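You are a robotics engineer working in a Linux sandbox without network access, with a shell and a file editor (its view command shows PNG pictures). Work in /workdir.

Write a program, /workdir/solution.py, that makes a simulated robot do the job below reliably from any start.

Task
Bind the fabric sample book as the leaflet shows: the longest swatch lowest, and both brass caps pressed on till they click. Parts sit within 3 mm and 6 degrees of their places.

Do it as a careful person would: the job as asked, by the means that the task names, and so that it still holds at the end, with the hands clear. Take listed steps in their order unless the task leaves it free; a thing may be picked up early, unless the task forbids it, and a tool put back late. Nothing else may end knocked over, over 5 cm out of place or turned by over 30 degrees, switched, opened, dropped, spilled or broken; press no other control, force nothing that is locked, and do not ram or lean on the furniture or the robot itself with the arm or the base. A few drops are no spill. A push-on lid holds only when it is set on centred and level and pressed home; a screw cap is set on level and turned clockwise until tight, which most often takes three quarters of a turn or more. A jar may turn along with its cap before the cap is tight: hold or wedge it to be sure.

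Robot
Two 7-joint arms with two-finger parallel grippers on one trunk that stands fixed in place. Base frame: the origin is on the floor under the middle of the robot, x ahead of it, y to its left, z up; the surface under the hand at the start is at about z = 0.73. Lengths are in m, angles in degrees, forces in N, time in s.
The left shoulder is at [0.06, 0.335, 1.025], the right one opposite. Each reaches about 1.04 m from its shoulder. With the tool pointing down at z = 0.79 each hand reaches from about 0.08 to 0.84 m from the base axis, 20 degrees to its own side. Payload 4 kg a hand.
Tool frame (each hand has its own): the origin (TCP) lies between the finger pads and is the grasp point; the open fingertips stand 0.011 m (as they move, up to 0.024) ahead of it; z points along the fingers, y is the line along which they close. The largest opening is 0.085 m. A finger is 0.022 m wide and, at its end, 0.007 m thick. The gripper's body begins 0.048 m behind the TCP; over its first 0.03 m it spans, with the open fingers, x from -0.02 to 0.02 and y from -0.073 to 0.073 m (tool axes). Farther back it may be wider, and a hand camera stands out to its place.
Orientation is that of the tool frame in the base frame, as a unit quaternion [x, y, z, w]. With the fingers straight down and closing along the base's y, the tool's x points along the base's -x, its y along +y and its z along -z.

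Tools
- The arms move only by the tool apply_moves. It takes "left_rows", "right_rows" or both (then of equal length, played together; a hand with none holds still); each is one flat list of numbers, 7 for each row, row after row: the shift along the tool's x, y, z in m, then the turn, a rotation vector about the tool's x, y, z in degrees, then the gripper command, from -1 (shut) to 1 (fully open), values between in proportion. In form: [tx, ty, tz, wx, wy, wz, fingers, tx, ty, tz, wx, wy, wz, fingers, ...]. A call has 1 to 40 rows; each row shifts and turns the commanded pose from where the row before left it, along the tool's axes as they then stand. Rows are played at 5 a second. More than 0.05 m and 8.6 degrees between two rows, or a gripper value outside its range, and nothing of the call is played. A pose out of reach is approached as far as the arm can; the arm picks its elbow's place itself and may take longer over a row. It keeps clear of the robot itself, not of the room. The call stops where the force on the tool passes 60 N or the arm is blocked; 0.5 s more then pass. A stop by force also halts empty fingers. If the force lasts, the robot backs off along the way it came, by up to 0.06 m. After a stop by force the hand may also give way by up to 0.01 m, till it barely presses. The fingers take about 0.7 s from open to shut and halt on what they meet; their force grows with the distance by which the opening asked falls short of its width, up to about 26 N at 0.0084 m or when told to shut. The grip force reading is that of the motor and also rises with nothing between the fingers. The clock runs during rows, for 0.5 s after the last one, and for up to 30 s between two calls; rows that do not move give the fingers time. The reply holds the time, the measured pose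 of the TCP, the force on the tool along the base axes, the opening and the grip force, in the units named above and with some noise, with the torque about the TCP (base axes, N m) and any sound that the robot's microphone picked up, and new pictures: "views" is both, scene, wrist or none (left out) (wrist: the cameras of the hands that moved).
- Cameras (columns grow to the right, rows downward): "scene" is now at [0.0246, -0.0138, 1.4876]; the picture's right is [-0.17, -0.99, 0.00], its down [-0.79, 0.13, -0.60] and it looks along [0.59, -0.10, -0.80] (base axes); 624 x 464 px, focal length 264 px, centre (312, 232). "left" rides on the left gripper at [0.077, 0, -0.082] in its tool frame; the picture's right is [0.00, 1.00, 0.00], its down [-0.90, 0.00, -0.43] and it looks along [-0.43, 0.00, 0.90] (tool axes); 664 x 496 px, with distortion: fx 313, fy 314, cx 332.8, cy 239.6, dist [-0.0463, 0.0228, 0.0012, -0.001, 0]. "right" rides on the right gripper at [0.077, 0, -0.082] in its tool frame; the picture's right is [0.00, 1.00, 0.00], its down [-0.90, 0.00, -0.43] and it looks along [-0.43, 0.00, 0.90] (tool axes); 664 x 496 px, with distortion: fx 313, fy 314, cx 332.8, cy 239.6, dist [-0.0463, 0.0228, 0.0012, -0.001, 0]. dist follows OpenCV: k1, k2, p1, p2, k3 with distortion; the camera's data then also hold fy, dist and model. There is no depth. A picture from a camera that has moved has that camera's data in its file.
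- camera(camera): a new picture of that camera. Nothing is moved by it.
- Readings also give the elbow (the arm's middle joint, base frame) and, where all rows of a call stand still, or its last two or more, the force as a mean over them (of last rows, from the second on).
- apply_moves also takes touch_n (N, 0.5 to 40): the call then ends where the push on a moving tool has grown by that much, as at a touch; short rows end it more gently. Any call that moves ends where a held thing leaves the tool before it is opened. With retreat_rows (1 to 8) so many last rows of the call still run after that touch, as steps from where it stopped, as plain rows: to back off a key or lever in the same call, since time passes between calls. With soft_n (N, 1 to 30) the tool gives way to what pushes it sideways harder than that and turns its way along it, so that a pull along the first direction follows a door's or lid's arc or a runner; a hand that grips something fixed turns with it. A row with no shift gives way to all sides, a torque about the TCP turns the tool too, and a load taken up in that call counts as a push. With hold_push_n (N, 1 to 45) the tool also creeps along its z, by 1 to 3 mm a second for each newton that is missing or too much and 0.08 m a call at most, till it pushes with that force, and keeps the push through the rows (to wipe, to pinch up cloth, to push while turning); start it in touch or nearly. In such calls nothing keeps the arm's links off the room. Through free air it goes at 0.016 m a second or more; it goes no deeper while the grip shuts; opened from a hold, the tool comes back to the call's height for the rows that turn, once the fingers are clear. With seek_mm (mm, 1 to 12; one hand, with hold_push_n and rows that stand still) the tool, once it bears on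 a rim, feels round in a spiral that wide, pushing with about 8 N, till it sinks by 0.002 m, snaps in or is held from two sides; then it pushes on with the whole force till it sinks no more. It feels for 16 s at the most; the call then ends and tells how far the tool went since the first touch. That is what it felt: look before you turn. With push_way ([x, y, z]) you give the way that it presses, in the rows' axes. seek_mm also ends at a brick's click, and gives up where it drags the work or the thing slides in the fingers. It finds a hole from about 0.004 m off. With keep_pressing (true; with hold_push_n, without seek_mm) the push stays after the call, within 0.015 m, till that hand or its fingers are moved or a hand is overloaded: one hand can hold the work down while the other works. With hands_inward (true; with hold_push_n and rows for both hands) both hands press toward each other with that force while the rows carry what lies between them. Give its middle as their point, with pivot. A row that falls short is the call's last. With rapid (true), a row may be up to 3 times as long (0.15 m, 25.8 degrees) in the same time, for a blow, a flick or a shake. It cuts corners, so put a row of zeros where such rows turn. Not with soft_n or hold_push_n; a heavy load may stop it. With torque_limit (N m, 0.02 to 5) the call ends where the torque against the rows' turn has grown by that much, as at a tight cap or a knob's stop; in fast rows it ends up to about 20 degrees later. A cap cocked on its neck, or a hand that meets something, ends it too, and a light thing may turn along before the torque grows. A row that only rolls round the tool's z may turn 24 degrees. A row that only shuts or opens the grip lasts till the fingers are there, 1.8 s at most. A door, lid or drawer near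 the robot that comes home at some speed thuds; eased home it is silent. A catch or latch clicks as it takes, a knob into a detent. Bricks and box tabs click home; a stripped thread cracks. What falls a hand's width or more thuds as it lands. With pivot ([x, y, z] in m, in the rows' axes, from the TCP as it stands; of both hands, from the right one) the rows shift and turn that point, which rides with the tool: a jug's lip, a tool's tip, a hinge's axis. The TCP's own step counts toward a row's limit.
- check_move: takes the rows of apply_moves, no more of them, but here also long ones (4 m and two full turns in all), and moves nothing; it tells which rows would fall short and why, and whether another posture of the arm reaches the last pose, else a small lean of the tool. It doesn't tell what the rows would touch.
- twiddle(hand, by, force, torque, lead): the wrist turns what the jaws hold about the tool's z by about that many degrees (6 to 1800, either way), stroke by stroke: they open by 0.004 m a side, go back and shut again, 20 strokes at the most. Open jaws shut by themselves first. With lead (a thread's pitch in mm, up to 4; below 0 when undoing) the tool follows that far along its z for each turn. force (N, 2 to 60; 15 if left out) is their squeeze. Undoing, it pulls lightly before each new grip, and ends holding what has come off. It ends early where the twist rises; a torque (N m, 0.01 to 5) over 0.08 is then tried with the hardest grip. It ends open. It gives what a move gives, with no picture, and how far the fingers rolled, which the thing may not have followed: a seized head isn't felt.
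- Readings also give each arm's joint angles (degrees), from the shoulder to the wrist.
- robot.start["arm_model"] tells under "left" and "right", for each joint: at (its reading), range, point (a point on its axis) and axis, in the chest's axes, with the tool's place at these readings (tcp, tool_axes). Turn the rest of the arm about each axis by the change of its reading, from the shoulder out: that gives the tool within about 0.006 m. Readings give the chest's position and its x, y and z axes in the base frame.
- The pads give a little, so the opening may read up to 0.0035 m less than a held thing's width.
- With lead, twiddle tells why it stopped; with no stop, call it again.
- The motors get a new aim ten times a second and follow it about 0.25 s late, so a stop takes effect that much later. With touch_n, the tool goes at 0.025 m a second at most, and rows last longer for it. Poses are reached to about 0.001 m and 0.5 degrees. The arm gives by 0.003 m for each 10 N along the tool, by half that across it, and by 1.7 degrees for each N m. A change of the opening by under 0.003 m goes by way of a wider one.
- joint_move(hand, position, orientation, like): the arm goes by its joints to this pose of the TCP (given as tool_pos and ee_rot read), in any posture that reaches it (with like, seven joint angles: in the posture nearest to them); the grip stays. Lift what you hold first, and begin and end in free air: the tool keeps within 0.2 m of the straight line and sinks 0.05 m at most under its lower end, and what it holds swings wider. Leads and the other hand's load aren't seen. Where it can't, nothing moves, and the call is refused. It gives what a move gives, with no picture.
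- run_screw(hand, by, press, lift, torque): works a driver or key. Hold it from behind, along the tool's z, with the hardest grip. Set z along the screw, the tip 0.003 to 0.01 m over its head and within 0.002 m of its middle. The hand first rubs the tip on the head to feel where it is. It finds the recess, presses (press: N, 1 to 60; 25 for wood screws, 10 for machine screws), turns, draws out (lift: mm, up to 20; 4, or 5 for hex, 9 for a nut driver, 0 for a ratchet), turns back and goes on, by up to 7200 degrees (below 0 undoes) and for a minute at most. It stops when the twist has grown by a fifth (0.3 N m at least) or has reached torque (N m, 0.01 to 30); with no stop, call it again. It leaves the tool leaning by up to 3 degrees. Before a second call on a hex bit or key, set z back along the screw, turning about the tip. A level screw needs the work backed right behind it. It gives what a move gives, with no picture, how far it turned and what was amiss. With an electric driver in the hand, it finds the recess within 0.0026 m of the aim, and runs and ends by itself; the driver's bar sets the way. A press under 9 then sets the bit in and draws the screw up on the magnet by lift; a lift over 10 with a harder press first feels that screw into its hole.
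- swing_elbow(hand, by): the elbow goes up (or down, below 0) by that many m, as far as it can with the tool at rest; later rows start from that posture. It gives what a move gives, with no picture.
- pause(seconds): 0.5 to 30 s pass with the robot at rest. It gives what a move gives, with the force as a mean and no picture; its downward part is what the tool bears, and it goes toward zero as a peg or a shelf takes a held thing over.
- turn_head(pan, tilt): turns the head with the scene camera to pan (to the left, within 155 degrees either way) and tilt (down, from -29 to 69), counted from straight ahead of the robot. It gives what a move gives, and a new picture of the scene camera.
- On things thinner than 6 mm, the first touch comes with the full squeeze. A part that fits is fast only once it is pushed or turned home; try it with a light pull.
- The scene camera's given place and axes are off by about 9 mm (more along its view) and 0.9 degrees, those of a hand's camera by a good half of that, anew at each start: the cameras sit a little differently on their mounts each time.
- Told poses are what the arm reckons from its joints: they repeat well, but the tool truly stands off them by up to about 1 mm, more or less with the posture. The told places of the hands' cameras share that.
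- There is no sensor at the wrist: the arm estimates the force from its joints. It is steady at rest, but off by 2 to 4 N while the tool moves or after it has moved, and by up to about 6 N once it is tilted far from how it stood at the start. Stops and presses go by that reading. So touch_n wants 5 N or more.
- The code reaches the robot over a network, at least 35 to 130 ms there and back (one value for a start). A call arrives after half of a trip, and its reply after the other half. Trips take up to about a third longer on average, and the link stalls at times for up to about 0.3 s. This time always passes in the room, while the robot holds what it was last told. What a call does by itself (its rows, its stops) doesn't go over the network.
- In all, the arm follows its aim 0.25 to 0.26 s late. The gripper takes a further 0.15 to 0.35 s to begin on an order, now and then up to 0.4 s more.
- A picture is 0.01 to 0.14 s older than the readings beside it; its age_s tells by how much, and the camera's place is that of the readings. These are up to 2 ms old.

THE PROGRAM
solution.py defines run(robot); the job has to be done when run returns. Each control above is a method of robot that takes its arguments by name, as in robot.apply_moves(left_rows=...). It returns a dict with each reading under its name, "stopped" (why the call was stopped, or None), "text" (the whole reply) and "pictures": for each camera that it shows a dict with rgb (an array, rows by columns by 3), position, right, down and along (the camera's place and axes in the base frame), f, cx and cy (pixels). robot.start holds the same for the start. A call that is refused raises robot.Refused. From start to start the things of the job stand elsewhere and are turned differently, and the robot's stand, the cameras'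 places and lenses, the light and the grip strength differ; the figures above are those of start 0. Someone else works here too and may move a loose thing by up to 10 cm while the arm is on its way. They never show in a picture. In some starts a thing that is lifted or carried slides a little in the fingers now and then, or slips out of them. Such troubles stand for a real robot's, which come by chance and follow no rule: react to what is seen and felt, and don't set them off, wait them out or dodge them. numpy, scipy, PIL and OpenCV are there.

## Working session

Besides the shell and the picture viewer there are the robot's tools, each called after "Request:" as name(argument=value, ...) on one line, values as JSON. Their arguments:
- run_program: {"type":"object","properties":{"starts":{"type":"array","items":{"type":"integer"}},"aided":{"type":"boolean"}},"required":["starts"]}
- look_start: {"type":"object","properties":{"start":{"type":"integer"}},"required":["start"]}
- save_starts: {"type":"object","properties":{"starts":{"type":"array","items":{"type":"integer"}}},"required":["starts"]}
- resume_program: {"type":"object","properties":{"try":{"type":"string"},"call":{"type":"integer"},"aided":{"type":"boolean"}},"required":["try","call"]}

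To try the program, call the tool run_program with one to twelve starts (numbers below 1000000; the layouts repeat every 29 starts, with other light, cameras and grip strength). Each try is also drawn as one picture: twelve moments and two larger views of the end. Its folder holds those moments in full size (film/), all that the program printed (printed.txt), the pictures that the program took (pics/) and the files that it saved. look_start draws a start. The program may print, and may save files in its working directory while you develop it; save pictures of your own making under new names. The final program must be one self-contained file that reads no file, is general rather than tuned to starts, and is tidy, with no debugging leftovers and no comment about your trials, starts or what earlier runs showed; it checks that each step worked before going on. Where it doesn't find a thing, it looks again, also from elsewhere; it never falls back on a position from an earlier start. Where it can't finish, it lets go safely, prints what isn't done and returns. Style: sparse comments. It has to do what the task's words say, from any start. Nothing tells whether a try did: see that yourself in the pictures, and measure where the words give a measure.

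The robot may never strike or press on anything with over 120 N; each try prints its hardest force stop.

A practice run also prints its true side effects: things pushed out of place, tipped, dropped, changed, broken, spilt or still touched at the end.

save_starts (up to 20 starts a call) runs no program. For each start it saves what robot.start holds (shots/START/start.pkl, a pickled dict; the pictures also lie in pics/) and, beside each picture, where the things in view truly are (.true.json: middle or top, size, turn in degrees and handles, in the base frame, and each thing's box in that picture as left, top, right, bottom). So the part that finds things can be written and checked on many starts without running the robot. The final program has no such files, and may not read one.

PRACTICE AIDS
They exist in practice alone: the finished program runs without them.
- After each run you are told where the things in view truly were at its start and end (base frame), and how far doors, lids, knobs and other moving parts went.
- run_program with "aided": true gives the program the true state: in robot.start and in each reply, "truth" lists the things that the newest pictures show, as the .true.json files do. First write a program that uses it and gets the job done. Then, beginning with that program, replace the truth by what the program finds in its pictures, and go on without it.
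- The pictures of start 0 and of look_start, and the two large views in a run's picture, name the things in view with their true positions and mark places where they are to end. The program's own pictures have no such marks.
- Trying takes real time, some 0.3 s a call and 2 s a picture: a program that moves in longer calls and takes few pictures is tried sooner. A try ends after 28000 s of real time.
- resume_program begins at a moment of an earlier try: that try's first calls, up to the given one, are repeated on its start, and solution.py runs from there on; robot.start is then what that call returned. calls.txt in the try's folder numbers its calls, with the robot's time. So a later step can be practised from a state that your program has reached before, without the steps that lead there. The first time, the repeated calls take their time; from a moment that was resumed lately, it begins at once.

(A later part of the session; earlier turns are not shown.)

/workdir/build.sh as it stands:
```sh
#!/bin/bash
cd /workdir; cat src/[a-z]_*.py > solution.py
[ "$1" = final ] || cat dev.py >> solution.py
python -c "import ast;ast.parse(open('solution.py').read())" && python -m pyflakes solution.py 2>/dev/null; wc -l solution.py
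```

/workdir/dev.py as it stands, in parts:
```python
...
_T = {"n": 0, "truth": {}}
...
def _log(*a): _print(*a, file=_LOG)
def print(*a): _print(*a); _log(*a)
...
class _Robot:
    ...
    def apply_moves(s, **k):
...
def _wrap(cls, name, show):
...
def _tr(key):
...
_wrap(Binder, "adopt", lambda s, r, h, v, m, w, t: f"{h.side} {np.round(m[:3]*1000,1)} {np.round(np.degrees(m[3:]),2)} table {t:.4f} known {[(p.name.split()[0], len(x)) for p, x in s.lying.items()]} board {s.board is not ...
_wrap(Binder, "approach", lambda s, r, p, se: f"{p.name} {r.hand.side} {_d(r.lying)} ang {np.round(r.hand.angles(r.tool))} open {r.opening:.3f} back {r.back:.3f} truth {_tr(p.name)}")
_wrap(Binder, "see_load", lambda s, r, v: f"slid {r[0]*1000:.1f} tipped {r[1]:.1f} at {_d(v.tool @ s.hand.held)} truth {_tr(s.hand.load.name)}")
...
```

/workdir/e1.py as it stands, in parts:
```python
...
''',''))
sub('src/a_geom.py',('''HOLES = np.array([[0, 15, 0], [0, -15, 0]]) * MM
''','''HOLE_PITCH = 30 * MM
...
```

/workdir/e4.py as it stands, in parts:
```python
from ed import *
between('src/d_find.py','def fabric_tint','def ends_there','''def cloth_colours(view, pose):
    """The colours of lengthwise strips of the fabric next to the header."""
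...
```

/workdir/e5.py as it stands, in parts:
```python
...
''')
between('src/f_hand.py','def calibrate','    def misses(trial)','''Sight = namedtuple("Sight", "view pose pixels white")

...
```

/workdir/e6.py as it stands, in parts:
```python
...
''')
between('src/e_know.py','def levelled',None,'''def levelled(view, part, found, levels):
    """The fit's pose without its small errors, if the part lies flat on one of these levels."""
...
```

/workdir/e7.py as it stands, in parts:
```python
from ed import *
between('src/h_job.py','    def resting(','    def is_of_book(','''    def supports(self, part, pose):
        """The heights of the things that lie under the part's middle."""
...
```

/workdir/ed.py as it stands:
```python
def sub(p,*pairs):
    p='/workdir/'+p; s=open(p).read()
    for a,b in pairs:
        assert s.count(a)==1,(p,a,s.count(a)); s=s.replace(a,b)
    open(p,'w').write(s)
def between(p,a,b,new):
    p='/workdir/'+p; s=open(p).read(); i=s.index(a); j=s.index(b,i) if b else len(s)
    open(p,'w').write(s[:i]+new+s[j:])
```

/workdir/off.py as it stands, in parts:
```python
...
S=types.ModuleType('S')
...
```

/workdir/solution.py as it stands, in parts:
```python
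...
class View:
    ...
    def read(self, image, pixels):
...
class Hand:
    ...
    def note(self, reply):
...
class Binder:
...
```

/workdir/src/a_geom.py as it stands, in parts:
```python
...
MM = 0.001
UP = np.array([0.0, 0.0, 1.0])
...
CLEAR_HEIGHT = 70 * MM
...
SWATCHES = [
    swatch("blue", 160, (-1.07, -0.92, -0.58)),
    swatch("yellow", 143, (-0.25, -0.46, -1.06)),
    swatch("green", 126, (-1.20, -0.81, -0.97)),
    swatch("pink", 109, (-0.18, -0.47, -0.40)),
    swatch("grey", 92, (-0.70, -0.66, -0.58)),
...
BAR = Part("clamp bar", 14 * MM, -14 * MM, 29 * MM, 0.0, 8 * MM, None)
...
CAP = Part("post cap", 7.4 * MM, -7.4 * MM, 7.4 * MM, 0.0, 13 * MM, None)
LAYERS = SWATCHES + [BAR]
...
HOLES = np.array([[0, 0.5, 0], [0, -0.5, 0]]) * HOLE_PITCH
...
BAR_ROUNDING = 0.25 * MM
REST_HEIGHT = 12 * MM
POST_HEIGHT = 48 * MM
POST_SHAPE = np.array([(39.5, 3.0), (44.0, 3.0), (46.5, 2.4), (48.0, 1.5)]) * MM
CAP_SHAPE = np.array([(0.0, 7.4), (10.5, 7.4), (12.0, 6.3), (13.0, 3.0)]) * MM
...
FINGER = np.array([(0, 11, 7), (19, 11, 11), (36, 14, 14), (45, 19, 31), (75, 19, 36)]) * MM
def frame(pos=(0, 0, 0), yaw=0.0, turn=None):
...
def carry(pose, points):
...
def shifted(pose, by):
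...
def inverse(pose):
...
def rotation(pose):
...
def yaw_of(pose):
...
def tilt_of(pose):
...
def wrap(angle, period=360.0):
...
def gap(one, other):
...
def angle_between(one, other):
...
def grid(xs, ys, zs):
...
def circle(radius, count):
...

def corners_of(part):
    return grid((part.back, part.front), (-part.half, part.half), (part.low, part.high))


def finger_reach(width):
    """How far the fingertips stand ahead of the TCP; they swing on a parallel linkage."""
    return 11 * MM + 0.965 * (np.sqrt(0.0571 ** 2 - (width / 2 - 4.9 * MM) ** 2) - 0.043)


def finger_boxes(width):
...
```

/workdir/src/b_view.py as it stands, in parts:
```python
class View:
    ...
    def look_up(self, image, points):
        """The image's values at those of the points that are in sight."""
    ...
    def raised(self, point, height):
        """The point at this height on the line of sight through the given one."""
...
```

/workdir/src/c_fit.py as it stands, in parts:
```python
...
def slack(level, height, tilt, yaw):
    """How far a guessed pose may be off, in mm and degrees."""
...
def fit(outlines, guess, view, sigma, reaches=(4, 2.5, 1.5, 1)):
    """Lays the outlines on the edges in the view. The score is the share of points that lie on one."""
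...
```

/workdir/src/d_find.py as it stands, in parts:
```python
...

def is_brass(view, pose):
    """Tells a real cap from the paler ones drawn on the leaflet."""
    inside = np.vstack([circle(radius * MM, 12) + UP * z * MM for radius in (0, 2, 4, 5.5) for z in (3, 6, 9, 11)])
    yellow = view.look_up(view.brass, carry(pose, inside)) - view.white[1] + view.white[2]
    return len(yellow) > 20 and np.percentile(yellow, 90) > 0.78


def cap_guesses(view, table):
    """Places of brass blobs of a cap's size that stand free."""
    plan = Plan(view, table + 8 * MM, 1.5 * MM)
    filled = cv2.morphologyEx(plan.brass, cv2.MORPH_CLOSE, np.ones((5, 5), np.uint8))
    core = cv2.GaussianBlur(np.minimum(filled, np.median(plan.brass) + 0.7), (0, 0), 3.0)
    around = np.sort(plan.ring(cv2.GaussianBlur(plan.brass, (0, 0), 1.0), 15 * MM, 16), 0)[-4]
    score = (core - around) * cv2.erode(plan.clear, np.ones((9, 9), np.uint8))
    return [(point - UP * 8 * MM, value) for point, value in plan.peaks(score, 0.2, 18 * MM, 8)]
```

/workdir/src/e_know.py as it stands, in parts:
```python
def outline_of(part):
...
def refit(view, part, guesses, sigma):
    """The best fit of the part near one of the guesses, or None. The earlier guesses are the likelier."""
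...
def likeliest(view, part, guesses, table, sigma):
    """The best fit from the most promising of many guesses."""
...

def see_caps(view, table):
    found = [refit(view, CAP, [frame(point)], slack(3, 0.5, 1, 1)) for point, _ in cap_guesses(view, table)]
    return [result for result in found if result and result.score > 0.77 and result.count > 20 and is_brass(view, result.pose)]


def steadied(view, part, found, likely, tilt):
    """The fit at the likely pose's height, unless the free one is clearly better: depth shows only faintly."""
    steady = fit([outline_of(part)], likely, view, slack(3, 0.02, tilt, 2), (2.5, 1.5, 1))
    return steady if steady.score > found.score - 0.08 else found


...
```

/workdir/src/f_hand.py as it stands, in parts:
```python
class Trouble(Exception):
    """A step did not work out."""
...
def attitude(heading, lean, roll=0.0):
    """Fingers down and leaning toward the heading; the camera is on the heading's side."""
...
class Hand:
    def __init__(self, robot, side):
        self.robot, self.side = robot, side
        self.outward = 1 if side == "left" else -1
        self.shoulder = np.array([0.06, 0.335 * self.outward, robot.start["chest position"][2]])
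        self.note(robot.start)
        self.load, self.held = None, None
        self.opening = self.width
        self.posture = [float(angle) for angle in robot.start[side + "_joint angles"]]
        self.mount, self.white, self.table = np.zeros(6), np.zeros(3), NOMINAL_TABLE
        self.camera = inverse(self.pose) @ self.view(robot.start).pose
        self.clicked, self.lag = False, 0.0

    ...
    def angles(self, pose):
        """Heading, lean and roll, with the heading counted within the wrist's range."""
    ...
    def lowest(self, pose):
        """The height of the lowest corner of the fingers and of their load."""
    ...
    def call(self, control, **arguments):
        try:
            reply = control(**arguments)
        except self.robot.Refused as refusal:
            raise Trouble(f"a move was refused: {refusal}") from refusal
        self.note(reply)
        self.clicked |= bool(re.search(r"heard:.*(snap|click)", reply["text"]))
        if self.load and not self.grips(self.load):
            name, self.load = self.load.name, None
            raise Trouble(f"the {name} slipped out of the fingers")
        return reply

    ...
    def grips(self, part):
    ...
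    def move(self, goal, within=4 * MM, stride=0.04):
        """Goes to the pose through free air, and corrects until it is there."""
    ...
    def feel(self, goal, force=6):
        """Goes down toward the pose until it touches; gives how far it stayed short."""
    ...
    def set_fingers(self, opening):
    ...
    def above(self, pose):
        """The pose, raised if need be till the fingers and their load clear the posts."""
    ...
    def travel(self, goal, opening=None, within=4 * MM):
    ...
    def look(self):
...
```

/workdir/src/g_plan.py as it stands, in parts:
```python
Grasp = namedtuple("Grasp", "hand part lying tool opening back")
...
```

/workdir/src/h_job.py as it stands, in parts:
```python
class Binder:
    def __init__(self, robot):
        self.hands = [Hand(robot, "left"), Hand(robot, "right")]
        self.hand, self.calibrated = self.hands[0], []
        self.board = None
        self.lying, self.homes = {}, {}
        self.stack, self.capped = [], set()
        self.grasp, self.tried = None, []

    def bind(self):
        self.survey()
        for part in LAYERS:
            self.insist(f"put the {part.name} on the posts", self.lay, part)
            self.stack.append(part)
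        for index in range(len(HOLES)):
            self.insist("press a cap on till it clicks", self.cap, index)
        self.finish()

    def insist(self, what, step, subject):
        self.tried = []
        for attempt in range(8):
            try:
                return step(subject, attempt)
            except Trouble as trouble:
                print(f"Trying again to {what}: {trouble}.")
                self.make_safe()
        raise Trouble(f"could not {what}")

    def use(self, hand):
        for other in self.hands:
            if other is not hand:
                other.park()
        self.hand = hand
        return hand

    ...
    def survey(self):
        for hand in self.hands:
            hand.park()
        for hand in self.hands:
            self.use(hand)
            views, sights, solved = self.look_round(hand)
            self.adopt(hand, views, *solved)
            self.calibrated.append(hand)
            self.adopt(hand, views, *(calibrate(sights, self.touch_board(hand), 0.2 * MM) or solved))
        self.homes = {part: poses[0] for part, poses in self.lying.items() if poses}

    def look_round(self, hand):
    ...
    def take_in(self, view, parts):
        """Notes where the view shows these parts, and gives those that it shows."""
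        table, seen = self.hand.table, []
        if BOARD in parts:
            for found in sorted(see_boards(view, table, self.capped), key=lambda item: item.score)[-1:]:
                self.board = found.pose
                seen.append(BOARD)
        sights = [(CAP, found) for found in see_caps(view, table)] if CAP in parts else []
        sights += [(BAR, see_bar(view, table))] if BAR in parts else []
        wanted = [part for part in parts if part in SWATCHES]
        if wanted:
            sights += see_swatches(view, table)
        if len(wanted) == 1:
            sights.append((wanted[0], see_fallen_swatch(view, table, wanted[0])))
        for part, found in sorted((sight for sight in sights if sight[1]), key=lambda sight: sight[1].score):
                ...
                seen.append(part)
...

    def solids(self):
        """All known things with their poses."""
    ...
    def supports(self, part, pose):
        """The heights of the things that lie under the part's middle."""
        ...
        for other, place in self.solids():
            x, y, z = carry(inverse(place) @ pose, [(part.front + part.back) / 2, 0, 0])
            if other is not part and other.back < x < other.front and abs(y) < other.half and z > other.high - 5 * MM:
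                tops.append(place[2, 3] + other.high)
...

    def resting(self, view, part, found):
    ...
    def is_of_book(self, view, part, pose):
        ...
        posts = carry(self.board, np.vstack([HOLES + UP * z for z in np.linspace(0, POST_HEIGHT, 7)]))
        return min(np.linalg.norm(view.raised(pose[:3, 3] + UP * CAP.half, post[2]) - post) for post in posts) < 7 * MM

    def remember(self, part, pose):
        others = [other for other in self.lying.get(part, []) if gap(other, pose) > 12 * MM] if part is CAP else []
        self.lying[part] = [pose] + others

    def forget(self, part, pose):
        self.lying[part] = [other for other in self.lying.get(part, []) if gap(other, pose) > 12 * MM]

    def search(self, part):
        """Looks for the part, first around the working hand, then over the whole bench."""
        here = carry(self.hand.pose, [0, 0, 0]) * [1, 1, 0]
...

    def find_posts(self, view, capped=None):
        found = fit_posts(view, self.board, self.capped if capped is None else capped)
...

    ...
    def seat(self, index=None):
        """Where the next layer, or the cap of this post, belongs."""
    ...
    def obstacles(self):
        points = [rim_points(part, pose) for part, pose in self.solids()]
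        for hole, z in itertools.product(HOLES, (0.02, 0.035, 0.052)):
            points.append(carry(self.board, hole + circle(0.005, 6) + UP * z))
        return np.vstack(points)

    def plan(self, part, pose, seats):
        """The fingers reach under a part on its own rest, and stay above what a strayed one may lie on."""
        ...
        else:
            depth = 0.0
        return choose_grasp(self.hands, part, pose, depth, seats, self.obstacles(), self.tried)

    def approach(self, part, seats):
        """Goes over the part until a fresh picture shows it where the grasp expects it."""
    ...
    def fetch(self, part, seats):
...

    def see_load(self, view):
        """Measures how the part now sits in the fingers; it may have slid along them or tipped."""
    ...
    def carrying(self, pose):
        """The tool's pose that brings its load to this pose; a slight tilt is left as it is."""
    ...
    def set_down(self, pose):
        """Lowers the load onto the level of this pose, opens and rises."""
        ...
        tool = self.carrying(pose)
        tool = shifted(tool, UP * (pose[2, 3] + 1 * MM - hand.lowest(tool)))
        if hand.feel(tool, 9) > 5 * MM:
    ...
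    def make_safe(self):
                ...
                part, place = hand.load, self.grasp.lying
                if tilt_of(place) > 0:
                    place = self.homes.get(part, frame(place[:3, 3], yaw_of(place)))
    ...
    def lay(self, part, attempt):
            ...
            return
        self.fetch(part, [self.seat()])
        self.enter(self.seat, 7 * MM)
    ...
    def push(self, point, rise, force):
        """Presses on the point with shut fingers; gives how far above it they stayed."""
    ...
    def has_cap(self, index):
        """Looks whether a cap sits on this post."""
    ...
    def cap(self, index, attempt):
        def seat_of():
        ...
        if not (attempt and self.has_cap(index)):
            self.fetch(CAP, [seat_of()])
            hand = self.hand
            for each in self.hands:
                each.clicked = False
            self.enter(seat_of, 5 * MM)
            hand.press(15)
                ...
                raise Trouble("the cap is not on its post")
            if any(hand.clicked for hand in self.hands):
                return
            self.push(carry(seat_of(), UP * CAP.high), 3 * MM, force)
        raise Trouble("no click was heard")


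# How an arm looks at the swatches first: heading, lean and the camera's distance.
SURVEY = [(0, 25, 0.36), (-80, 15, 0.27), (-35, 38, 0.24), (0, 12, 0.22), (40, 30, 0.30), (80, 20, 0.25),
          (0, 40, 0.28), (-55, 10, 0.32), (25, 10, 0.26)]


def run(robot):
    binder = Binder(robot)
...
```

View /workdir/v/a.png

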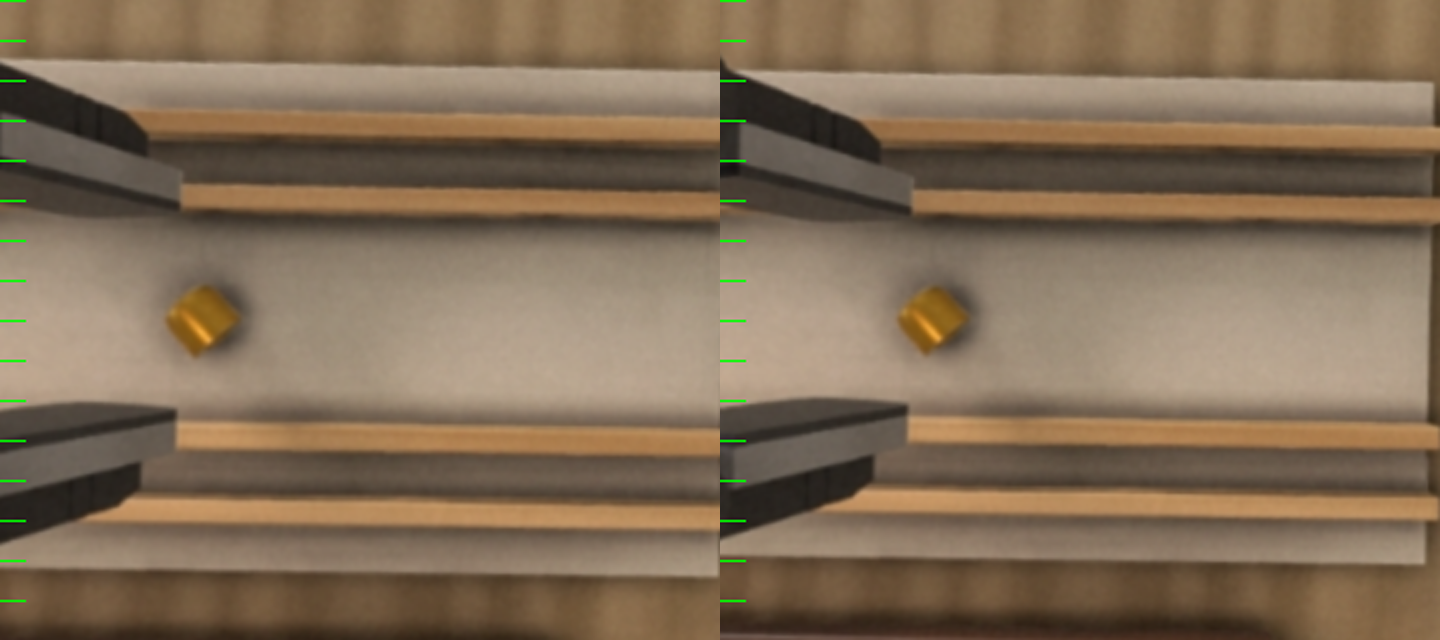

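View /workdir/runs/015_start4/film.png

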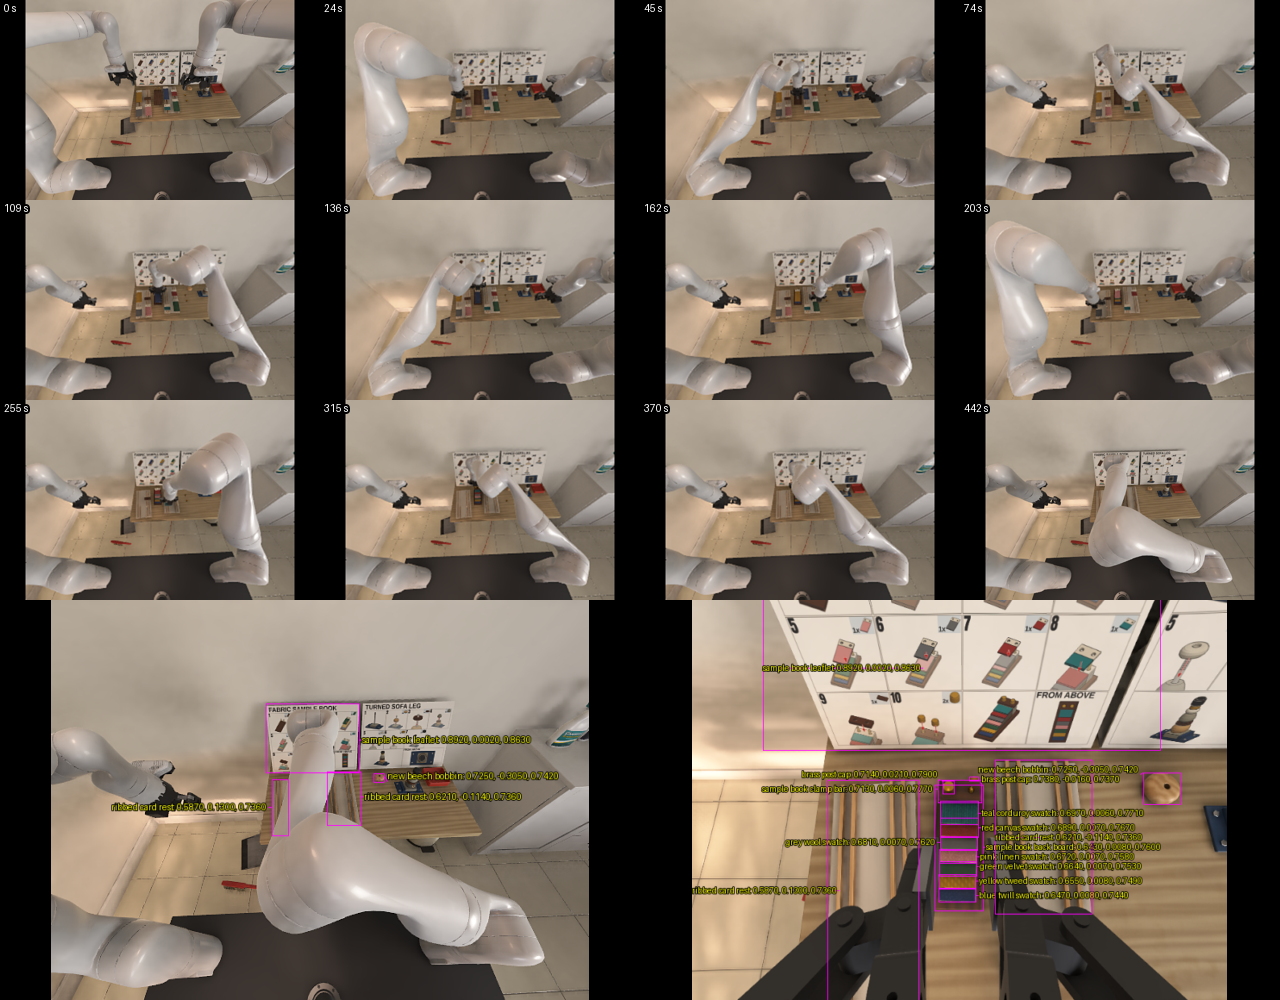

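```bash
cd /workdir && cp -r src v/src_015 && cat > e8.py <<'E'
from ed import *
sub('src/a_geom.py',('''def corners_of(part):
    return grid((part.back, part.front), (-part.half, part.half), (part.low, part.high))
''','''def corners_of(part):
    if part is CAP:
        return np.vstack([circle(CAP.half, 12) + UP * z for z in (CAP.low, CAP.high)])
    return grid((part.back, part.front), (-part.half, part.half), (part.low, part.high))


def middle_of(part, pose):
    return carry(pose, [(part.front + part.back) / 2, 0, (part.low + part.high) / 2])
'''),("REST_HEIGHT = 12 * MM\n","REST_HEIGHT = 12 * MM\nRIBS_HALF = 12 * MM\n"))
between('src/d_find.py','def is_brass','def cap_guesses','''def is_brass(view, pose):
    """Tells a real cap from the paler ones drawn on the leaflet."""
    inside = np.vstack([circle(radius * MM, 12) + UP * z * MM for radius in (0, 2, 4, 5.5) for z in (3, 6, 9, 11)])
    yellow = view.look_up(view.brass, carry(pose, inside)) - view.white[1] + view.white[2]
    return len(yellow) > 20 and np.percentile(yellow, 90) > 0.78


def shows_bore(view, pose):
    """From -1 to 1: whether the dark bore is there, if a cap at this pose turns its mouth to the camera."""
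    facing = -pose[:3, 2] @ (view.eye - pose[:3, 3]) / np.linalg.norm(view.eye - pose[:3, 3])
    bore, rim = (view.look_up(view.colour, carry(pose, circle(radius * MM, 12))) for radius in (1.3, 5.3))
    if facing < 0.25 or min(len(bore), len(rim)) < 9:
        return 0.0
    return float(np.clip((np.median(rim[:, 0]) - np.median(bore[:, 0])) / 0.15 - 1, -1, 1))


''')
between('src/e_know.py','def see_caps','def steadied','''def cap_poses(middle):
    """The ways in which a cap may lie: upright, upside down, or on its side."""
    turns = [(0, 0), (0, 180)] + [(yaw, -90) for yaw in range(0, 360, 30)]
    return [frame(middle, turn=Rotation.from_euler("ZY", turn, degrees=True)) @ frame(-UP * CAP.high / 2) for turn in turns]


def see_caps(view, table, any_way=False):
    caps = []
    for point, _ in cap_guesses(view, table):
        if is_brass(view, frame(point)):
            found = refit(view, CAP, [frame(point)], slack(3, 0.5, 1, 1))
            if any_way and not (found and found.score > 0.9):
                found = likeliest(view, CAP, cap_poses(middle_of(CAP, frame(point))), table, slack(3, 8, 3, 10))
            if found and found.score > 0.77 and found.count > 20 and is_brass(view, found.pose):
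                caps.append(found)
    return caps


def crossing(lines):
    """The point where most of these lines of sight, each an eye and a point, meet; or None."""
    eyes = np.array([eye for eye, _ in lines])
    ways = np.array([(point - eye) / np.linalg.norm(point - eye) for eye, point in lines])
    across = np.eye(3) - ways[:, :, None] * ways[:, None]
    point = np.linalg.lstsq(across.sum(0), np.einsum("nij,nj->i", across, eyes), rcond=None)[0]
    misses = np.linalg.norm(np.einsum("nij,nj->ni", across, point - eyes), axis=1)
    if misses.max() < 2 * MM:
        return point
    return crossing([line for line, miss in zip(lines, misses) if miss < misses.max()]) if len(lines) > 2 else None


def see_strayed_cap(views, near, table):
    """The pose of the cap near this point, from views of several sides; or None."""
    lines = []
    for view in views:
        points = [view.raised(middle_of(CAP, found.pose), near[2]) for found in see_caps(view, table, True)]
        points = sorted((point for point in points if np.linalg.norm(point - near) < 0.03), key=lambda p: np.linalg.norm(p - near))
        lines += [(view.eye, point) for point in points[:1]]
    middle = crossing(lines) if len(lines) > 1 else None
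    if middle is None or not -2 * MM < middle[2] - table < CLEAR_HEIGHT:
        return None
    ranked = []
    for pose in cap_poses(middle):
        fits = [fit([outline_of(CAP)], pose, view, slack(1, 0.3, 1, 10), (2, 1.2, 1)) for view in views]
        score = sum(found.score + 0.3 * shows_bore(view, found.pose) for view, found in zip(views, fits))
        turn = np.average([wrap(yaw_of(found.pose @ inverse(pose))) for found in fits], weights=[f.score ** 4 + 1e-6 for f in fits])
        ranked.append((score, frame(middle, turn if tilt_of(pose) > 1 else 0) @ shifted(pose, -middle)))
    return max(ranked, key=lambda item: item[0])[1]


''')
open('/workdir/src/g_plan.py','w').write('''Grasp = namedtuple("Grasp", "hand part lying tool opening")


def hold(part, lean, back, depth):
    """The tool's pose in the part's frame: gripping that far behind its origin, and that far under it."""
    sin, cos = np.sin(np.radians(lean)), np.cos(np.radians(lean))
    lead = np.sign(sin) * min(17 * MM * abs(sin), 11 * MM * cos - 3.5 * MM)
    tip = frame([lead - back, 0, 11 * MM * abs(sin) - depth], turn=attitude(0, lean))
    return tip @ frame([0, 0, -finger_reach(2 * part.half)])


def rim_points(part, pose):
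    """Points along the part's upper rim."""
    if part is CAP:
        return carry(pose, corners_of(CAP))
    xs, ys = np.linspace(part.back, part.front, 30), np.linspace(-part.half, part.half, 12)
    return carry(pose, np.vstack([grid(xs, ys[[0, -1]], [part.high]), grid(xs[[0, -1]], ys, [part.high])]))


def clearance(tool, opening, closed, obstacles):
    """How near the hand comes to the obstacles as it goes down to the pose and closes."""
    near = obstacles[np.linalg.norm((obstacles - tool[:3, 3])[:, :2], axis=1) < 0.18]
    swept = np.vstack([near - UP * rise * MM for rise in (0, 5, 11, 19, 30, 45)] + [tool[:3, 3] - UP])
    x, y, z = carry(inverse(tool), swept).T
    back = finger_reach(closed) - z
    half, thick = (np.interp(back, FINGER[:, 0], FINGER[:, k]) for k in (1, 2))
    fingers = np.max([np.abs(x) - half, np.abs(y) - opening / 2 - thick, closed / 2 - np.abs(y), -back], 0)
    body = np.max([np.abs(x) - 0.022, np.abs(y) - 0.073, z + 0.048], 0)
    wrist = np.maximum(np.hypot(x, y) - 0.045, z + 0.078)
    camera = np.linalg.norm([x - 0.077, y, z + 0.092], axis=0) - 0.033
    return float(np.min([fingers, body, wrist, camera]))


def crowding(tool, opening, closed, obstacles):
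    room = clearance(tool, opening, closed, obstacles)
    return max(5 * MM - room, 0) / (1.5 * MM) + 5 * (room < 0)


def effort(hand, tool, tried=()):
    """A cost for the pose: low within easy reach of this arm, high where a grip has failed."""
    strain, heading = hand.strain(tool), hand.angles(tool)[0]
    failures = sum(gap(tool, other) < 8 * MM and angle_between(tool, other) < 30 for other in tried)
    return 3 * strain ** 2 + abs(heading) / 300 + abs(tool[1, 3] - hand.shoulder[1]) + 1.5 * failures if strain < 1 else np.inf


def roomiest(options, openings, obstacles):
    """Of options that are a cost, a grasp and more, the best once its room is counted."""
    best, least = None, 25.0
    for cost, grasp, *more in sorted(options, key=lambda option: option[0]):
        for rank, opening in enumerate(openings):
            if cost + 0.5 * rank < least:
                total = cost + 0.5 * rank + crowding(grasp.tool, opening, 2 * grasp.part.half, obstacles)
                if total < least:
                    best, least = (grasp._replace(opening=opening), *more), total
    if best is None:
        raise Trouble("it lies where no arm can take it")
    return best


def grasp_choices(part):
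    """The turns about the vertical, the grip places and the openings that suit a part."""
    if part is CAP:
        return range(-180, 180, 20), [0.0], [30 * MM, 24 * MM]
    openings = 2 * part.half + np.array([16, 10, 6]) * MM
    if part is BAR:
        return (0, 180), [0.0], openings
    return [0], np.arange(15 * MM, 0.8 * -part.back, 10 * MM), openings


def choose_grasp(hands, part, lying, depth, seat, obstacles, tried):
    """The arm and grip that reach both the part and its seat, with the most room."""
    turns, backs, openings = grasp_choices(part)
    # A shallow grip on a swatch holds best with the fingers nearly upright, near its middle.
    best_lean, best_back = (10, -0.4 * (part.front + part.back)) if part in SWATCHES and depth < 0 else (20, backs[0])
    tips = grid((-0.011, 0.011), (-part.half - 0.012, part.half + 0.012), [finger_reach(2 * part.half)])
    options = []
    for hand, lean, back, turn in itertools.product(hands, (20, 27, 13, 34, 6, 41, 0), backs, turns):
        pose, grip = lying @ frame(yaw=turn), hold(part, lean, back, depth)
        tool = pose @ grip
        tool = shifted(tool, UP * max(hand.table + 0.7 * MM - carry(tool, tips)[:, 2].min(), 0))
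        cost = (effort(hand, tool, tried) + 3 * hand.strain(seat @ grip) ** 2 + abs(lean - best_lean) / 14
                + abs(back - best_back) / 0.04 + max(abs(hand.angles(tool)[1] - 20) - 25, 0) / 5)
        if hand.strain(seat @ grip) < 1:
            options.append((cost, Grasp(hand, part, pose, tool, None)))
    return roomiest(options, openings, obstacles)[0]


def choose_turnover(hands, lying, places, obstacles, tried):
    """A grip on a strayed cap, and the pose to let it go in at a free place, a step nearer to upright.

    A cap falls onto the nearest of its flat poses. One on its side is easiest to stand up with its mouth ahead.
    """
    mouth, middle = -lying[:3, 2], middle_of(CAP, lying)
    on_side = abs(mouth[2]) < 0.7
    footing = frame(middle - UP * CAP.half, np.degrees(np.arctan2(mouth[1], mouth[0])))
    options = []
    for hand in hands:
        releases = [frame(place[:3, 3] + UP * 9 * MM, turn=attitude(heading, lean)) @ frame([0, 0, -0.021])
                    for place in places for heading in range(-180, 180, 30) for lean in range(-28, 60, 7)]
        costs = np.array([effort(hand, tool) + max(abs(hand.angles(tool)[1] - 12) - 25, 0) / 15 for tool in releases])
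        costs += [crowding(tool, 22 * MM, 0, obstacles) if cost < np.inf else 0 for tool, cost in zip(releases, costs)]
        turns = np.array(releases)[:, :3, :3]
        for lean, turn, back, depth in itertools.product(range(-21, 50, 7), range(0, 360, 90 if on_side else 20),
                                                         np.array([0, 4, -4]) * MM, np.array([-1, -9.5]) * MM):
            if depth < -CAP.half and on_side and turn % 180 == 0:
                continue
            tool = footing @ frame(yaw=turn) @ hold(CAP, lean, back, depth)
            ahead, _, rise = (turns @ (tool[:3, :3].T @ mouth)).T
            slant = np.degrees(np.arcsin(np.clip(rise, -1, 1)))
            totals = costs + np.select([slant < -64, np.abs(slant) > 26], [(slant + 90) / 20, np.inf],
                                       np.abs(slant) / 20 + 4.5 + 2 * (1 - ahead))
            best = np.argmin(totals)
            cost = totals[best] + effort(hand, tool, tried) + abs(lean - 14) / 30 + abs(back) / 0.006 - depth / 0.004
            pose = frame(turn=rotation(releases[best])) @ inverse(tool) @ lying
            pose = shifted(pose, carry(releases[best], [0, 0, 0.021]) - middle_of(CAP, pose))
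            options.append((cost, Grasp(hand, CAP, lying, tool, None), pose))
    return roomiest(options, grasp_choices(CAP)[2], obstacles)


''')
sub('src/f_hand.py',("self.clicked, self.lag = False, 0.0","self.heard, self.lag = [], 0.0"),
('''        self.clicked |= bool(re.search(r"heard:.*(snap|click)", reply["text"]))
''','''        self.heard += re.findall(r"snap|click|pop", " ".join(re.findall(r"heard:.*", reply["text"])))
'''))
sub('src/h_job.py',
('''        self.lying, self.homes = {}, {}
        self.stack, self.capped = [], set()
        self.grasp, self.tried = None, []
''','''        self.lying, self.homes, self.places = {}, {}, []
        self.fixtures = np.zeros((0, 3))
        self.stack, self.capped = [], set()
        self.grasp, self.tried, self.troubled = None, [], False
'''),
('''            self.insist("press a cap on till it clicks", self.cap, index)
''','''            self.insist("press a cap on till it clicks", self.cap, index)
        if self.heard("pop"):
            for index in range(len(HOLES)):
                self.insist("press a loosened cap home", self.tighten, index)
'''),
('''                print(f"Trying again to {what}: {trouble}.")
''','''                print(f"Trying again to {what}: {trouble}.")
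                self.troubled = True
'''),
("    def use(self, hand):",'''    def heard(self, *sounds):
        return sum(sound in sounds for hand in self.hands for sound in hand.heard)

    def use(self, hand):'''),
('''        self.homes = {part: poses[0] for part, poses in self.lying.items() if poses}
''','''        self.homes = {part: self.lying[part][0] for part in LAYERS if self.lying.get(part)}
        self.places = list(self.lying.get(CAP, []))
        # The ribs of the rests run under the layers, and the leaflet leans back just beyond the kit.
        ribs = [carry(pose, grid(np.arange(part.back - 0.05, part.front + 0.05, 0.004), (-RIBS_HALF, RIBS_HALF), [0]))
                for part, pose in self.homes.items()]
        far = max(rim_points(part, pose)[:, 0].max() for part, pose in self.solids())
        leaflet = grid([far + 0.022], np.arange(-0.45, 0.45, 0.012), np.arange(0.01, 0.2, 0.02))
        self.fixtures = np.vstack(ribs + [leaflet + np.outer(leaflet[:, 2], [0.4, 0, 0]) + UP * self.hand.table])
'''),
("for found in see_caps(view, table)] if","for found in see_caps(view, table, self.troubled)] if"),
("carry(inverse(place) @ pose, [(part.front + part.back) / 2, 0, 0])\n            if other is not part and other.back < x < other.front and abs(y) < other.half and z > other.high - 5 * MM:",
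 "middle_of(part, inverse(place) @ pose)\n            if other is not part and other.back < x < other.front and abs(y) < other.half and z > other.high - 3 * MM:"),
("view.raised(pose[:3, 3] + UP * CAP.half, post[2])","view.raised(middle_of(CAP, pose), post[2])"),
)
between('src/h_job.py','    def remember(','    def search(','''    def remember(self, part, pose):
        self.forget(part, pose)
        self.lying[part].insert(0, pose)

    def forget(self, part, pose):
        self.lying[part] = [other for other in self.lying.get(part, []) if part is CAP
                            and np.linalg.norm((middle_of(CAP, other) - middle_of(CAP, pose))[:2]) > 14 * MM]

''')
sub('src/h_job.py',("    def find_posts(self",'''    def examine_cap(self, pose):
        """Looks at a strayed cap from several sides, to tell how high it lies and which way up."""
        middle, obstacles = middle_of(CAP, pose), self.obstacles()
        rounds = []
        for hand in self.calibrated:
            poses = [hand.above(hand.viewpoint(middle, 0.2, heading * hand.outward, lean)) for heading, lean in EXAMINATION]
            rounds.append((hand, [pose for pose in poses if hand.strain(pose) < 1 and clearance(pose, 0.085, 0.085, obstacles) > 0]))
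        hand, poses = max(rounds, key=lambda item: len(item[1]) + 0.5 * (item[0] is self.hand))
        views = []
        for viewpoint in poses:
            self.use(hand).travel(viewpoint, 0.085)
            views.append(hand.look())
        return see_strayed_cap(views, middle, hand.table)

    def find_posts(self'''),
("        points = [rim_points(part, pose) for part, pose in self.solids()]\n        for hole, z in itertools.product(HOLES, (0.02, 0.035, 0.052)):\n            points.append(carry(self.board, hole + circle(0.005, 6) + UP * z))",
 "        points = [self.fixtures] + [rim_points(part, pose) for part, pose in self.solids()]\n        for index, hole in enumerate(HOLES):\n            radius, top = (CAP.half, 0.053) if index in self.capped else (0.003, POST_HEIGHT)\n            points.append(carry(self.board, hole + circle(radius, 8) + UP * top))"),
("def plan(self, part, pose, seats):","def plan(self, part, pose, seat):"),("pose, depth, seats, self.obstacles()","pose, depth, seat, self.obstacles()"),
("self.fetch(part, [self.seat()])","self.fetch(part, self.seat())"),("self.fetch(CAP, [seat_of()])","self.fetch(CAP, seat_of())"),
('''            for each in self.hands:
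                each.clicked = False
''','''            self.clicks = self.heard("snap", "click")
'''),("if any(hand.clicked for hand in self.hands):",'if self.heard("snap", "click") > self.clicks:'),
("self.stack, self.capped = [], set()","self.stack, self.capped, self.clicks = [], set(), 0"),
('''        raise Trouble("no click was heard")
''','''        raise Trouble("no click was heard")

    def tighten(self, index, _):
        if self.has_cap(index):
            self.push(carry(self.seat(index), UP * CAP.high), 3 * MM, 25)
        else:
            self.cap(index, 0)
'''),
('''(25, 10, 0.26)]
''','''(25, 10, 0.26)]
# How it looks at a strayed cap: heading and lean.
EXAMINATION = [(0, 25), (0, 58), (-70, 58), (-70, -5), (0, -5)]
'''),
("        tool = shifted(tool, UP * (pose[2, 3] + 1 * MM - hand.lowest(tool)))","        tool = shifted(tool, UP * (carry(pose, corners_of(part))[:, 2].min() + 1 * MM - hand.lowest(tool)))"),
("                if tilt_of(place) > 0:","                if part in LAYERS and tilt_of(place) > 0:"))
between('src/h_job.py','    def approach(','    def see_load(','''    def locate(self, part):
        """Takes the next known pose of the part, after a search if need be. A fallen cap is stood up first."""
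        for _ in range(8):
            if not self.lying.get(part):
                self.search(part)
            pose = self.lying[part][0]
            self.forget(part, pose)
            if part is CAP and self.troubled:
                pose = self.examine_cap(pose)
                if pose is None:
                    continue
                self.forget(CAP, pose)
                if tilt_of(pose) > 30:
                    self.turn_over(pose)
                    continue
            return pose
        raise Trouble(f"the {part.name} could not be made ready to take")

    def turn_over(self, pose):
        places = [place for place in self.places if not self.supports(CAP, shifted(place, UP))
                  and all(gap(place, other) > 0.025 for other in self.lying[CAP])]
        grasp, release = choose_turnover(self.hands, pose, places or [frame(pose[:3, 3])], self.obstacles(), self.tried)
        hand = self.use(grasp.hand)
        hand.travel(grasp.tool, grasp.opening)
        self.grab(grasp)
        release = shifted(release, UP * (hand.table - carry(release, corners_of(CAP))[:, 2].min()))
        hand.travel(self.carrying(release))
        self.set_down(release)
        self.remember(CAP, release)

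    def approach(self, part, seat):
        """Goes over the part until a fresh picture shows it where the grasp expects it."""
        for _ in range(6):
            pose = self.locate(part)
            grasp = self.plan(part, pose, seat)
            hand = self.use(grasp.hand)
            hand.travel(grasp.tool, grasp.opening)
            view = hand.look()
            guesses = [shifted(pose, view.raised(pose[:3, 3], pose[2, 3] + rise) - pose[:3, 3])
                       for rise in ([0] if part is CAP else [0, 0.006, -0.006, 0.012, -0.012])]
            found = refit(view, part, guesses, slack(3, 0.5, 1, 1) if part is CAP else slack(3, 4, 1 if part is BAR else 4, 3))
            if not found or found.score < (0.6 if part is BAR else 0.7):
                self.take_in(view, [part])
                continue
            seen = self.resting(view, part, found)
            self.remember(part, seen)
            if gap(seen, pose) < 4 * MM and angle_between(seen, pose) < 4:
                change = seen @ inverse(pose)
                return grasp._replace(lying=change @ grasp.lying, tool=change @ grasp.tool)
        raise Trouble(f"the {part.name} could not be made out from close by")

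    def grab(self, grasp):
        """Feels its way down to the grasp and closes the fingers."""
        hand, part = grasp.hand, grasp.part
        self.grasp = grasp
        self.tried.append(grasp.tool)
        self.remember(part, grasp.lying)
        near = shifted(grasp.tool, UP * 18 * MM)
        if hand.pose[2, 3] > near[2, 3] and hand.feel(near, 10) > 12 * MM:
            raise Trouble(f"the hand met something on its way to the {part.name}")
        hand.move(near, 1 * MM, 0.02)
        if hand.feel(grasp.tool) > 4 * MM:
            raise Trouble(f"the fingers met something beside the {part.name}")
        hand.set_fingers(2 * part.half - 4 * MM if part in SWATCHES else 0.0)
        if not hand.grips(part) or hand.width > 2 * part.half + 2.5 * MM:
            hand.set_fingers(grasp.opening)
            raise Trouble(f"the fingers did not get the {part.name}")
        hand.load, hand.held = part, inverse(hand.pose) @ grasp.lying
        self.forget(part, grasp.lying)
        self.tried.pop()

''')
sub('src/h_job.py',("self.fetch(part, self.seat())","self.grab(self.approach(part, self.seat()))"),("self.fetch(CAP, seat_of())","self.grab(self.approach(CAP, seat_of()))"))
sub('dev.py',(" back {r.back:.3f}",""))
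E
python e8.py && ./build.sh
```

```text
1574 solution.py
```

```bash
cd /workdir && ./build.sh && sed -n '/def survey/,/def look_round/p;/    def cap(self/,$p' src/h_job.py && python -m pyflakes solution.py | head
```

```text
1574 solution.py
    def survey(self):
        for hand in self.hands:
            hand.park()
        for hand in self.hands:
            self.use(hand)
            views, sights, solved = self.look_round(hand)
            self.adopt(hand, views, *solved)
            self.calibrated.append(hand)
            self.adopt(hand, views, *(calibrate(sights, self.touch_board(hand), 0.2 * MM) or solved))
        self.homes = {part: self.lying[part][0] for part in LAYERS if self.lying.get(part)}
        self.places = list(self.lying.get(CAP, []))
        # The ribs of the rests run under the layers, and the leaflet leans back just beyond the kit.
        ribs = [carry(pose, grid(np.arange(part.back - 0.05, part.front + 0.05, 0.004), (-RIBS_HALF, RIBS_HALF), [0]))
                for part, pose in self.homes.items()]
        far = max(rim_points(part, pose)[:, 0].max() for part, pose in self.solids())
        leaflet = grid([far + 0.022], np.arange(-0.45, 0.45, 0.012), np.arange(0.01, 0.2, 0.02))
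        self.fixtures = np.vstack(ribs + [leaflet + np.outer(leaflet[:, 2], [0.4, 0, 0]) + UP * self.hand.table])

    def look_round(self, hand):
    def cap(self, index, attempt):
        def seat_of():
            return frame(self.seat(index)[:3, 3], wrap(yaw_of(self.board), 180))

        if not (attempt and self.has_cap(index)):
            self.grab(self.approach(CAP, seat_of()))
            hand = self.hand
            self.clicks = self.heard("snap", "click")
            self.enter(seat_of, 5 * MM)
            hand.press(15)
            hand.let_go(2 * CAP.half + 6 * MM)
            hand.rise()
        for force in (20, 28, 36):
            if not self.has_cap(index):
                raise Trouble("the cap is not on its post")
            if self.heard("snap", "click") > self.clicks:
                return
            self.push(carry(seat_of(), UP * CAP.high), 3 * MM, force)
        raise Trouble("no click was heard")

    def tighten(self, index, _):
        if self.has_cap(index):
            self.push(carry(self.seat(index), UP * CAP.high), 3 * MM, 25)
        else:
            self.cap(index, 0)


# How an arm looks at the swatches first: heading, lean and the camera's distance.
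SURVEY = [(0, 25, 0.36), (-80, 15, 0.27), (-35, 38, 0.24), (0, 12, 0.22), (40, 30, 0.30), (80, 20, 0.25),
          (0, 40, 0.28), (-55, 10, 0.32), (25, 10, 0.26)]
# How it looks at a strayed cap: heading and lean.
EXAMINATION = [(0, 25), (0, 58), (-70, 58), (-70, -5), (0, -5)]


def run(robot):
    binder = Binder(robot)
    try:
        binder.bind()
        print("The book is bound.")
    except Trouble as trouble:
        print(f"Not finished: {trouble}.")
        binder.finish()
python3.13: No module named pyflakes
```

```bash
cd /workdir && cat >> dev.py <<'E'

# ---- practice: let go of the load at a random moment of the carry ----
_DROPS = {}
_RNG = np.random.default_rng(0)
_play, _line_up = Hand.play, Binder.line_up
def line_up(self, seat_of):
    key = (self.hand.load.name, len(self.capped))
    left = _T.setdefault("drops", {}).setdefault(key, _DROPS.get(key[0].split()[-1], 0))
    _T["drop"] = None
    if left > 0 and _RNG.random() < left:
        _T["drops"][key] -= 1
        _T["drop"] = int(_RNG.choice([0, 1, 1, 1, 1, 1, 2]))
    elif left < 1: _T["drops"][key] = 0
    try: return _line_up(self, seat_of)
    finally: _T["drop"] = None
def play(self, rows, **o):
    if self.load and _T.get("drop") is not None and not o:
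        _T["drop"] -= 1
        if _T["drop"] < 0:
            _T["drop"] = None
            k = int(_RNG.integers(0, len(rows)))
            f = [2 * (self.opening if i < k else 2 * self.load.half + 0.012) / 0.085 - 1 for i in range(len(rows) + 2)]
            rows = list(rows) + [np.zeros(6)] * 2
            self.note(self.robot.apply_moves(**{self.side + "_rows": [float(v) for r, g in zip(rows, f) for v in (*r, g)]}))
            name, self.load, self.opening = self.load.name, None, self.width
            raise Trouble(f"PRACTICE drop of the {name} in row {k} of {len(rows) - 2}")
    return _play(self, rows, **o)
Hand.play, Binder.line_up = play, line_up
def _mouth(P): return f"mid {np.round(middle_of(CAP, P) * 1000, 1)} tilt {tilt_of(P):.0f} mouth {np.degrees(np.arctan2(-P[1, 2], -P[0, 2])):.0f}"
_wrap(Binder, "examine_cap", lambda s, r, p: f"{r is not None and _mouth(r)} truth {_tr('post cap')}")
_ct = choose_turnover
def choose_turnover(*a):
    g, P = _ct(*a); _log(f"    turnover {g.hand.side} pick {np.round(g.hand.angles(g.tool))} open {g.opening:.3f} release {np.round(g.hand.angles(P @ inverse(g.lying) @ g.tool))} {_mouth(P)}"); return g, P
_run2 = run
def run(robot):
    global _RNG
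    _RNG = np.random.default_rng(int(np.asarray(robot.start["pictures"]["left"]["rgb"]).sum()) + _SEED)
    _run2(robot)
E
cat > build.sh <<'E'
#!/bin/bash
# ./build.sh [final | "{'cap': 2}" [seed]]
cd /workdir; cat src/[a-z]_*.py > solution.py
if [ "$1" != final ]; then cat dev.py >> solution.py; echo "_DROPS = ${1:-{\}}; _SEED = ${2:-0}" >> solution.py; fi
python -c "import ast;ast.parse(open('solution.py').read())"; wc -l solution.py
E
./build.sh "{'cap': 2}" && tail -1 solution.py && cat > t16.py <<'E'
from off import *
import time
class R: 
    start=pickle.load(open('shots/4/start.pkl','rb'))
b=S.Binder(R); b.board=S.frame([.713,.004,.742],0.8); b.stack=list(S.LAYERS); b.capped={0}
places=[S.frame([.59,-.253,.73]),S.frame([.654,-.254,.73])]
for mid in ([.64,-.113,.7404],[.738,-.015,.7374],[.59,-.253,.7374],[.68,-.04,.7374]):
  for P in [S.cap_poses(np.array(mid))[i] for i in (1,2,5,8)]:
    t=time.time()
    try:
        g,Q=S.choose_turnover(b.hands,P,places,b.obstacles(),[])
        print(mid,round(S.tilt_of(P)),round(np.degrees(np.arctan2(-P[1,2],-P[0,2]))),g.hand.side,np.round(g.hand.angles(g.tool)),'->',np.round(g.hand.angles(Q@S.inverse(P)@g.tool)),round(S.tilt_of(Q)),round(np.degrees(np.arctan2(-Q[1,2],-Q[0,2]))),'room',round(S.clearance(g.tool,g.opening,.0148,b.obstacles())*1000,1),round(time.time()-t,1))
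    except S.Trouble as e: print(mid,e)
E
python t16.py
```

```text
1613 solution.py
_DROPS = {'cap': 2}; _SEED = 0
[0.64, -0.113, 0.7404] 180 -180 right [ 0. 49.  0.] -> [  0. -21.  -0.] 110 0 room 19.7 1.0
[0.64, -0.113, 0.7404] 90 0 right [ 0. 49.  0.] -> [  0. -21.  -0.] 20 0 room 19.7 0.3
[0.64, -0.113, 0.7404] 90 90 right [90. 49.  0.] -> [  0. -21.  -0.] 20 0 room 56.8 0.3
[0.64, -0.113, 0.7404] 90 180 right [  0. -14.   0.] -> [30. 56. -0.] 20 -150 room 23.6 0.3
[0.738, -0.015, 0.7374] 180 -180 right [80. 49.  0.] -> [  0. -21.   0.] 110 0 room -7.9 1.1
[0.738, -0.015, 0.7374] 90 0 right [90. 42.  0.] -> [90. 35.  0.] 90 0 room -7.7 0.4
[0.738, -0.015, 0.7374] 90 90 right [90. 49.  0.] -> [  0. -21.  -0.] 20 0 room -7.4 0.4
[0.738, -0.015, 0.7374] 90 180 right [90. 42.  0.] -> [-90.  -7.   0.] 90 0 room -7.7 0.3
[0.59, -0.253, 0.7374] 180 -180 right [-40.  49.   0.] -> [  0. -21.  -0.] 110 0 room 732.7 0.9
[0.59, -0.253, 0.7374] 90 0 right [180. -21.   0.] -> [ 0. 49. -0.] 20 -180 room 909.0 0.3
[0.59, -0.253, 0.7374] 90 90 right [90. 49.  0.] -> [  0. -21.  -0.] 20 0 room 732.7 0.3
[0.59, -0.253, 0.7374] 90 180 right [  0. -21.  -0.] -> [ 0. 49. -0.] 20 -180 room 909.0 0.3
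[0.68, -0.04, 0.7374] 180 -180 right [100.  49.   0.] -> [  0. -21.  -0.] 110 0 room 2.2 1.0
[0.68, -0.04, 0.7374] 90 0 right [90. 49.  0.] -> [90. 35.  0.] 90 0 room 4.7 0.4
[0.68, -0.04, 0.7374] 90 90 right [90. 49.  0.] -> [  0. -21.  -0.] 20 0 room 4.7 0.3
[0.68, -0.04, 0.7374] 90 180 right [90. 49.  0.] -> [-90.  -7.   0.] 90 0 room 4.7 0.4
```

```bash
cd /workdir && python - <<'E'
from ed import *
sub('src/g_plan.py',("    return max(5 * MM - room, 0) / (1.5 * MM) + 5 * (room < 0)\n","    return max(5 * MM - room, 0) / (1.5 * MM) + 5 * (room < 0) if room > -2.5 * MM else np.inf\n"))
E
./build.sh "{'cap': 2}"
```

```text
1613 solution.py
```

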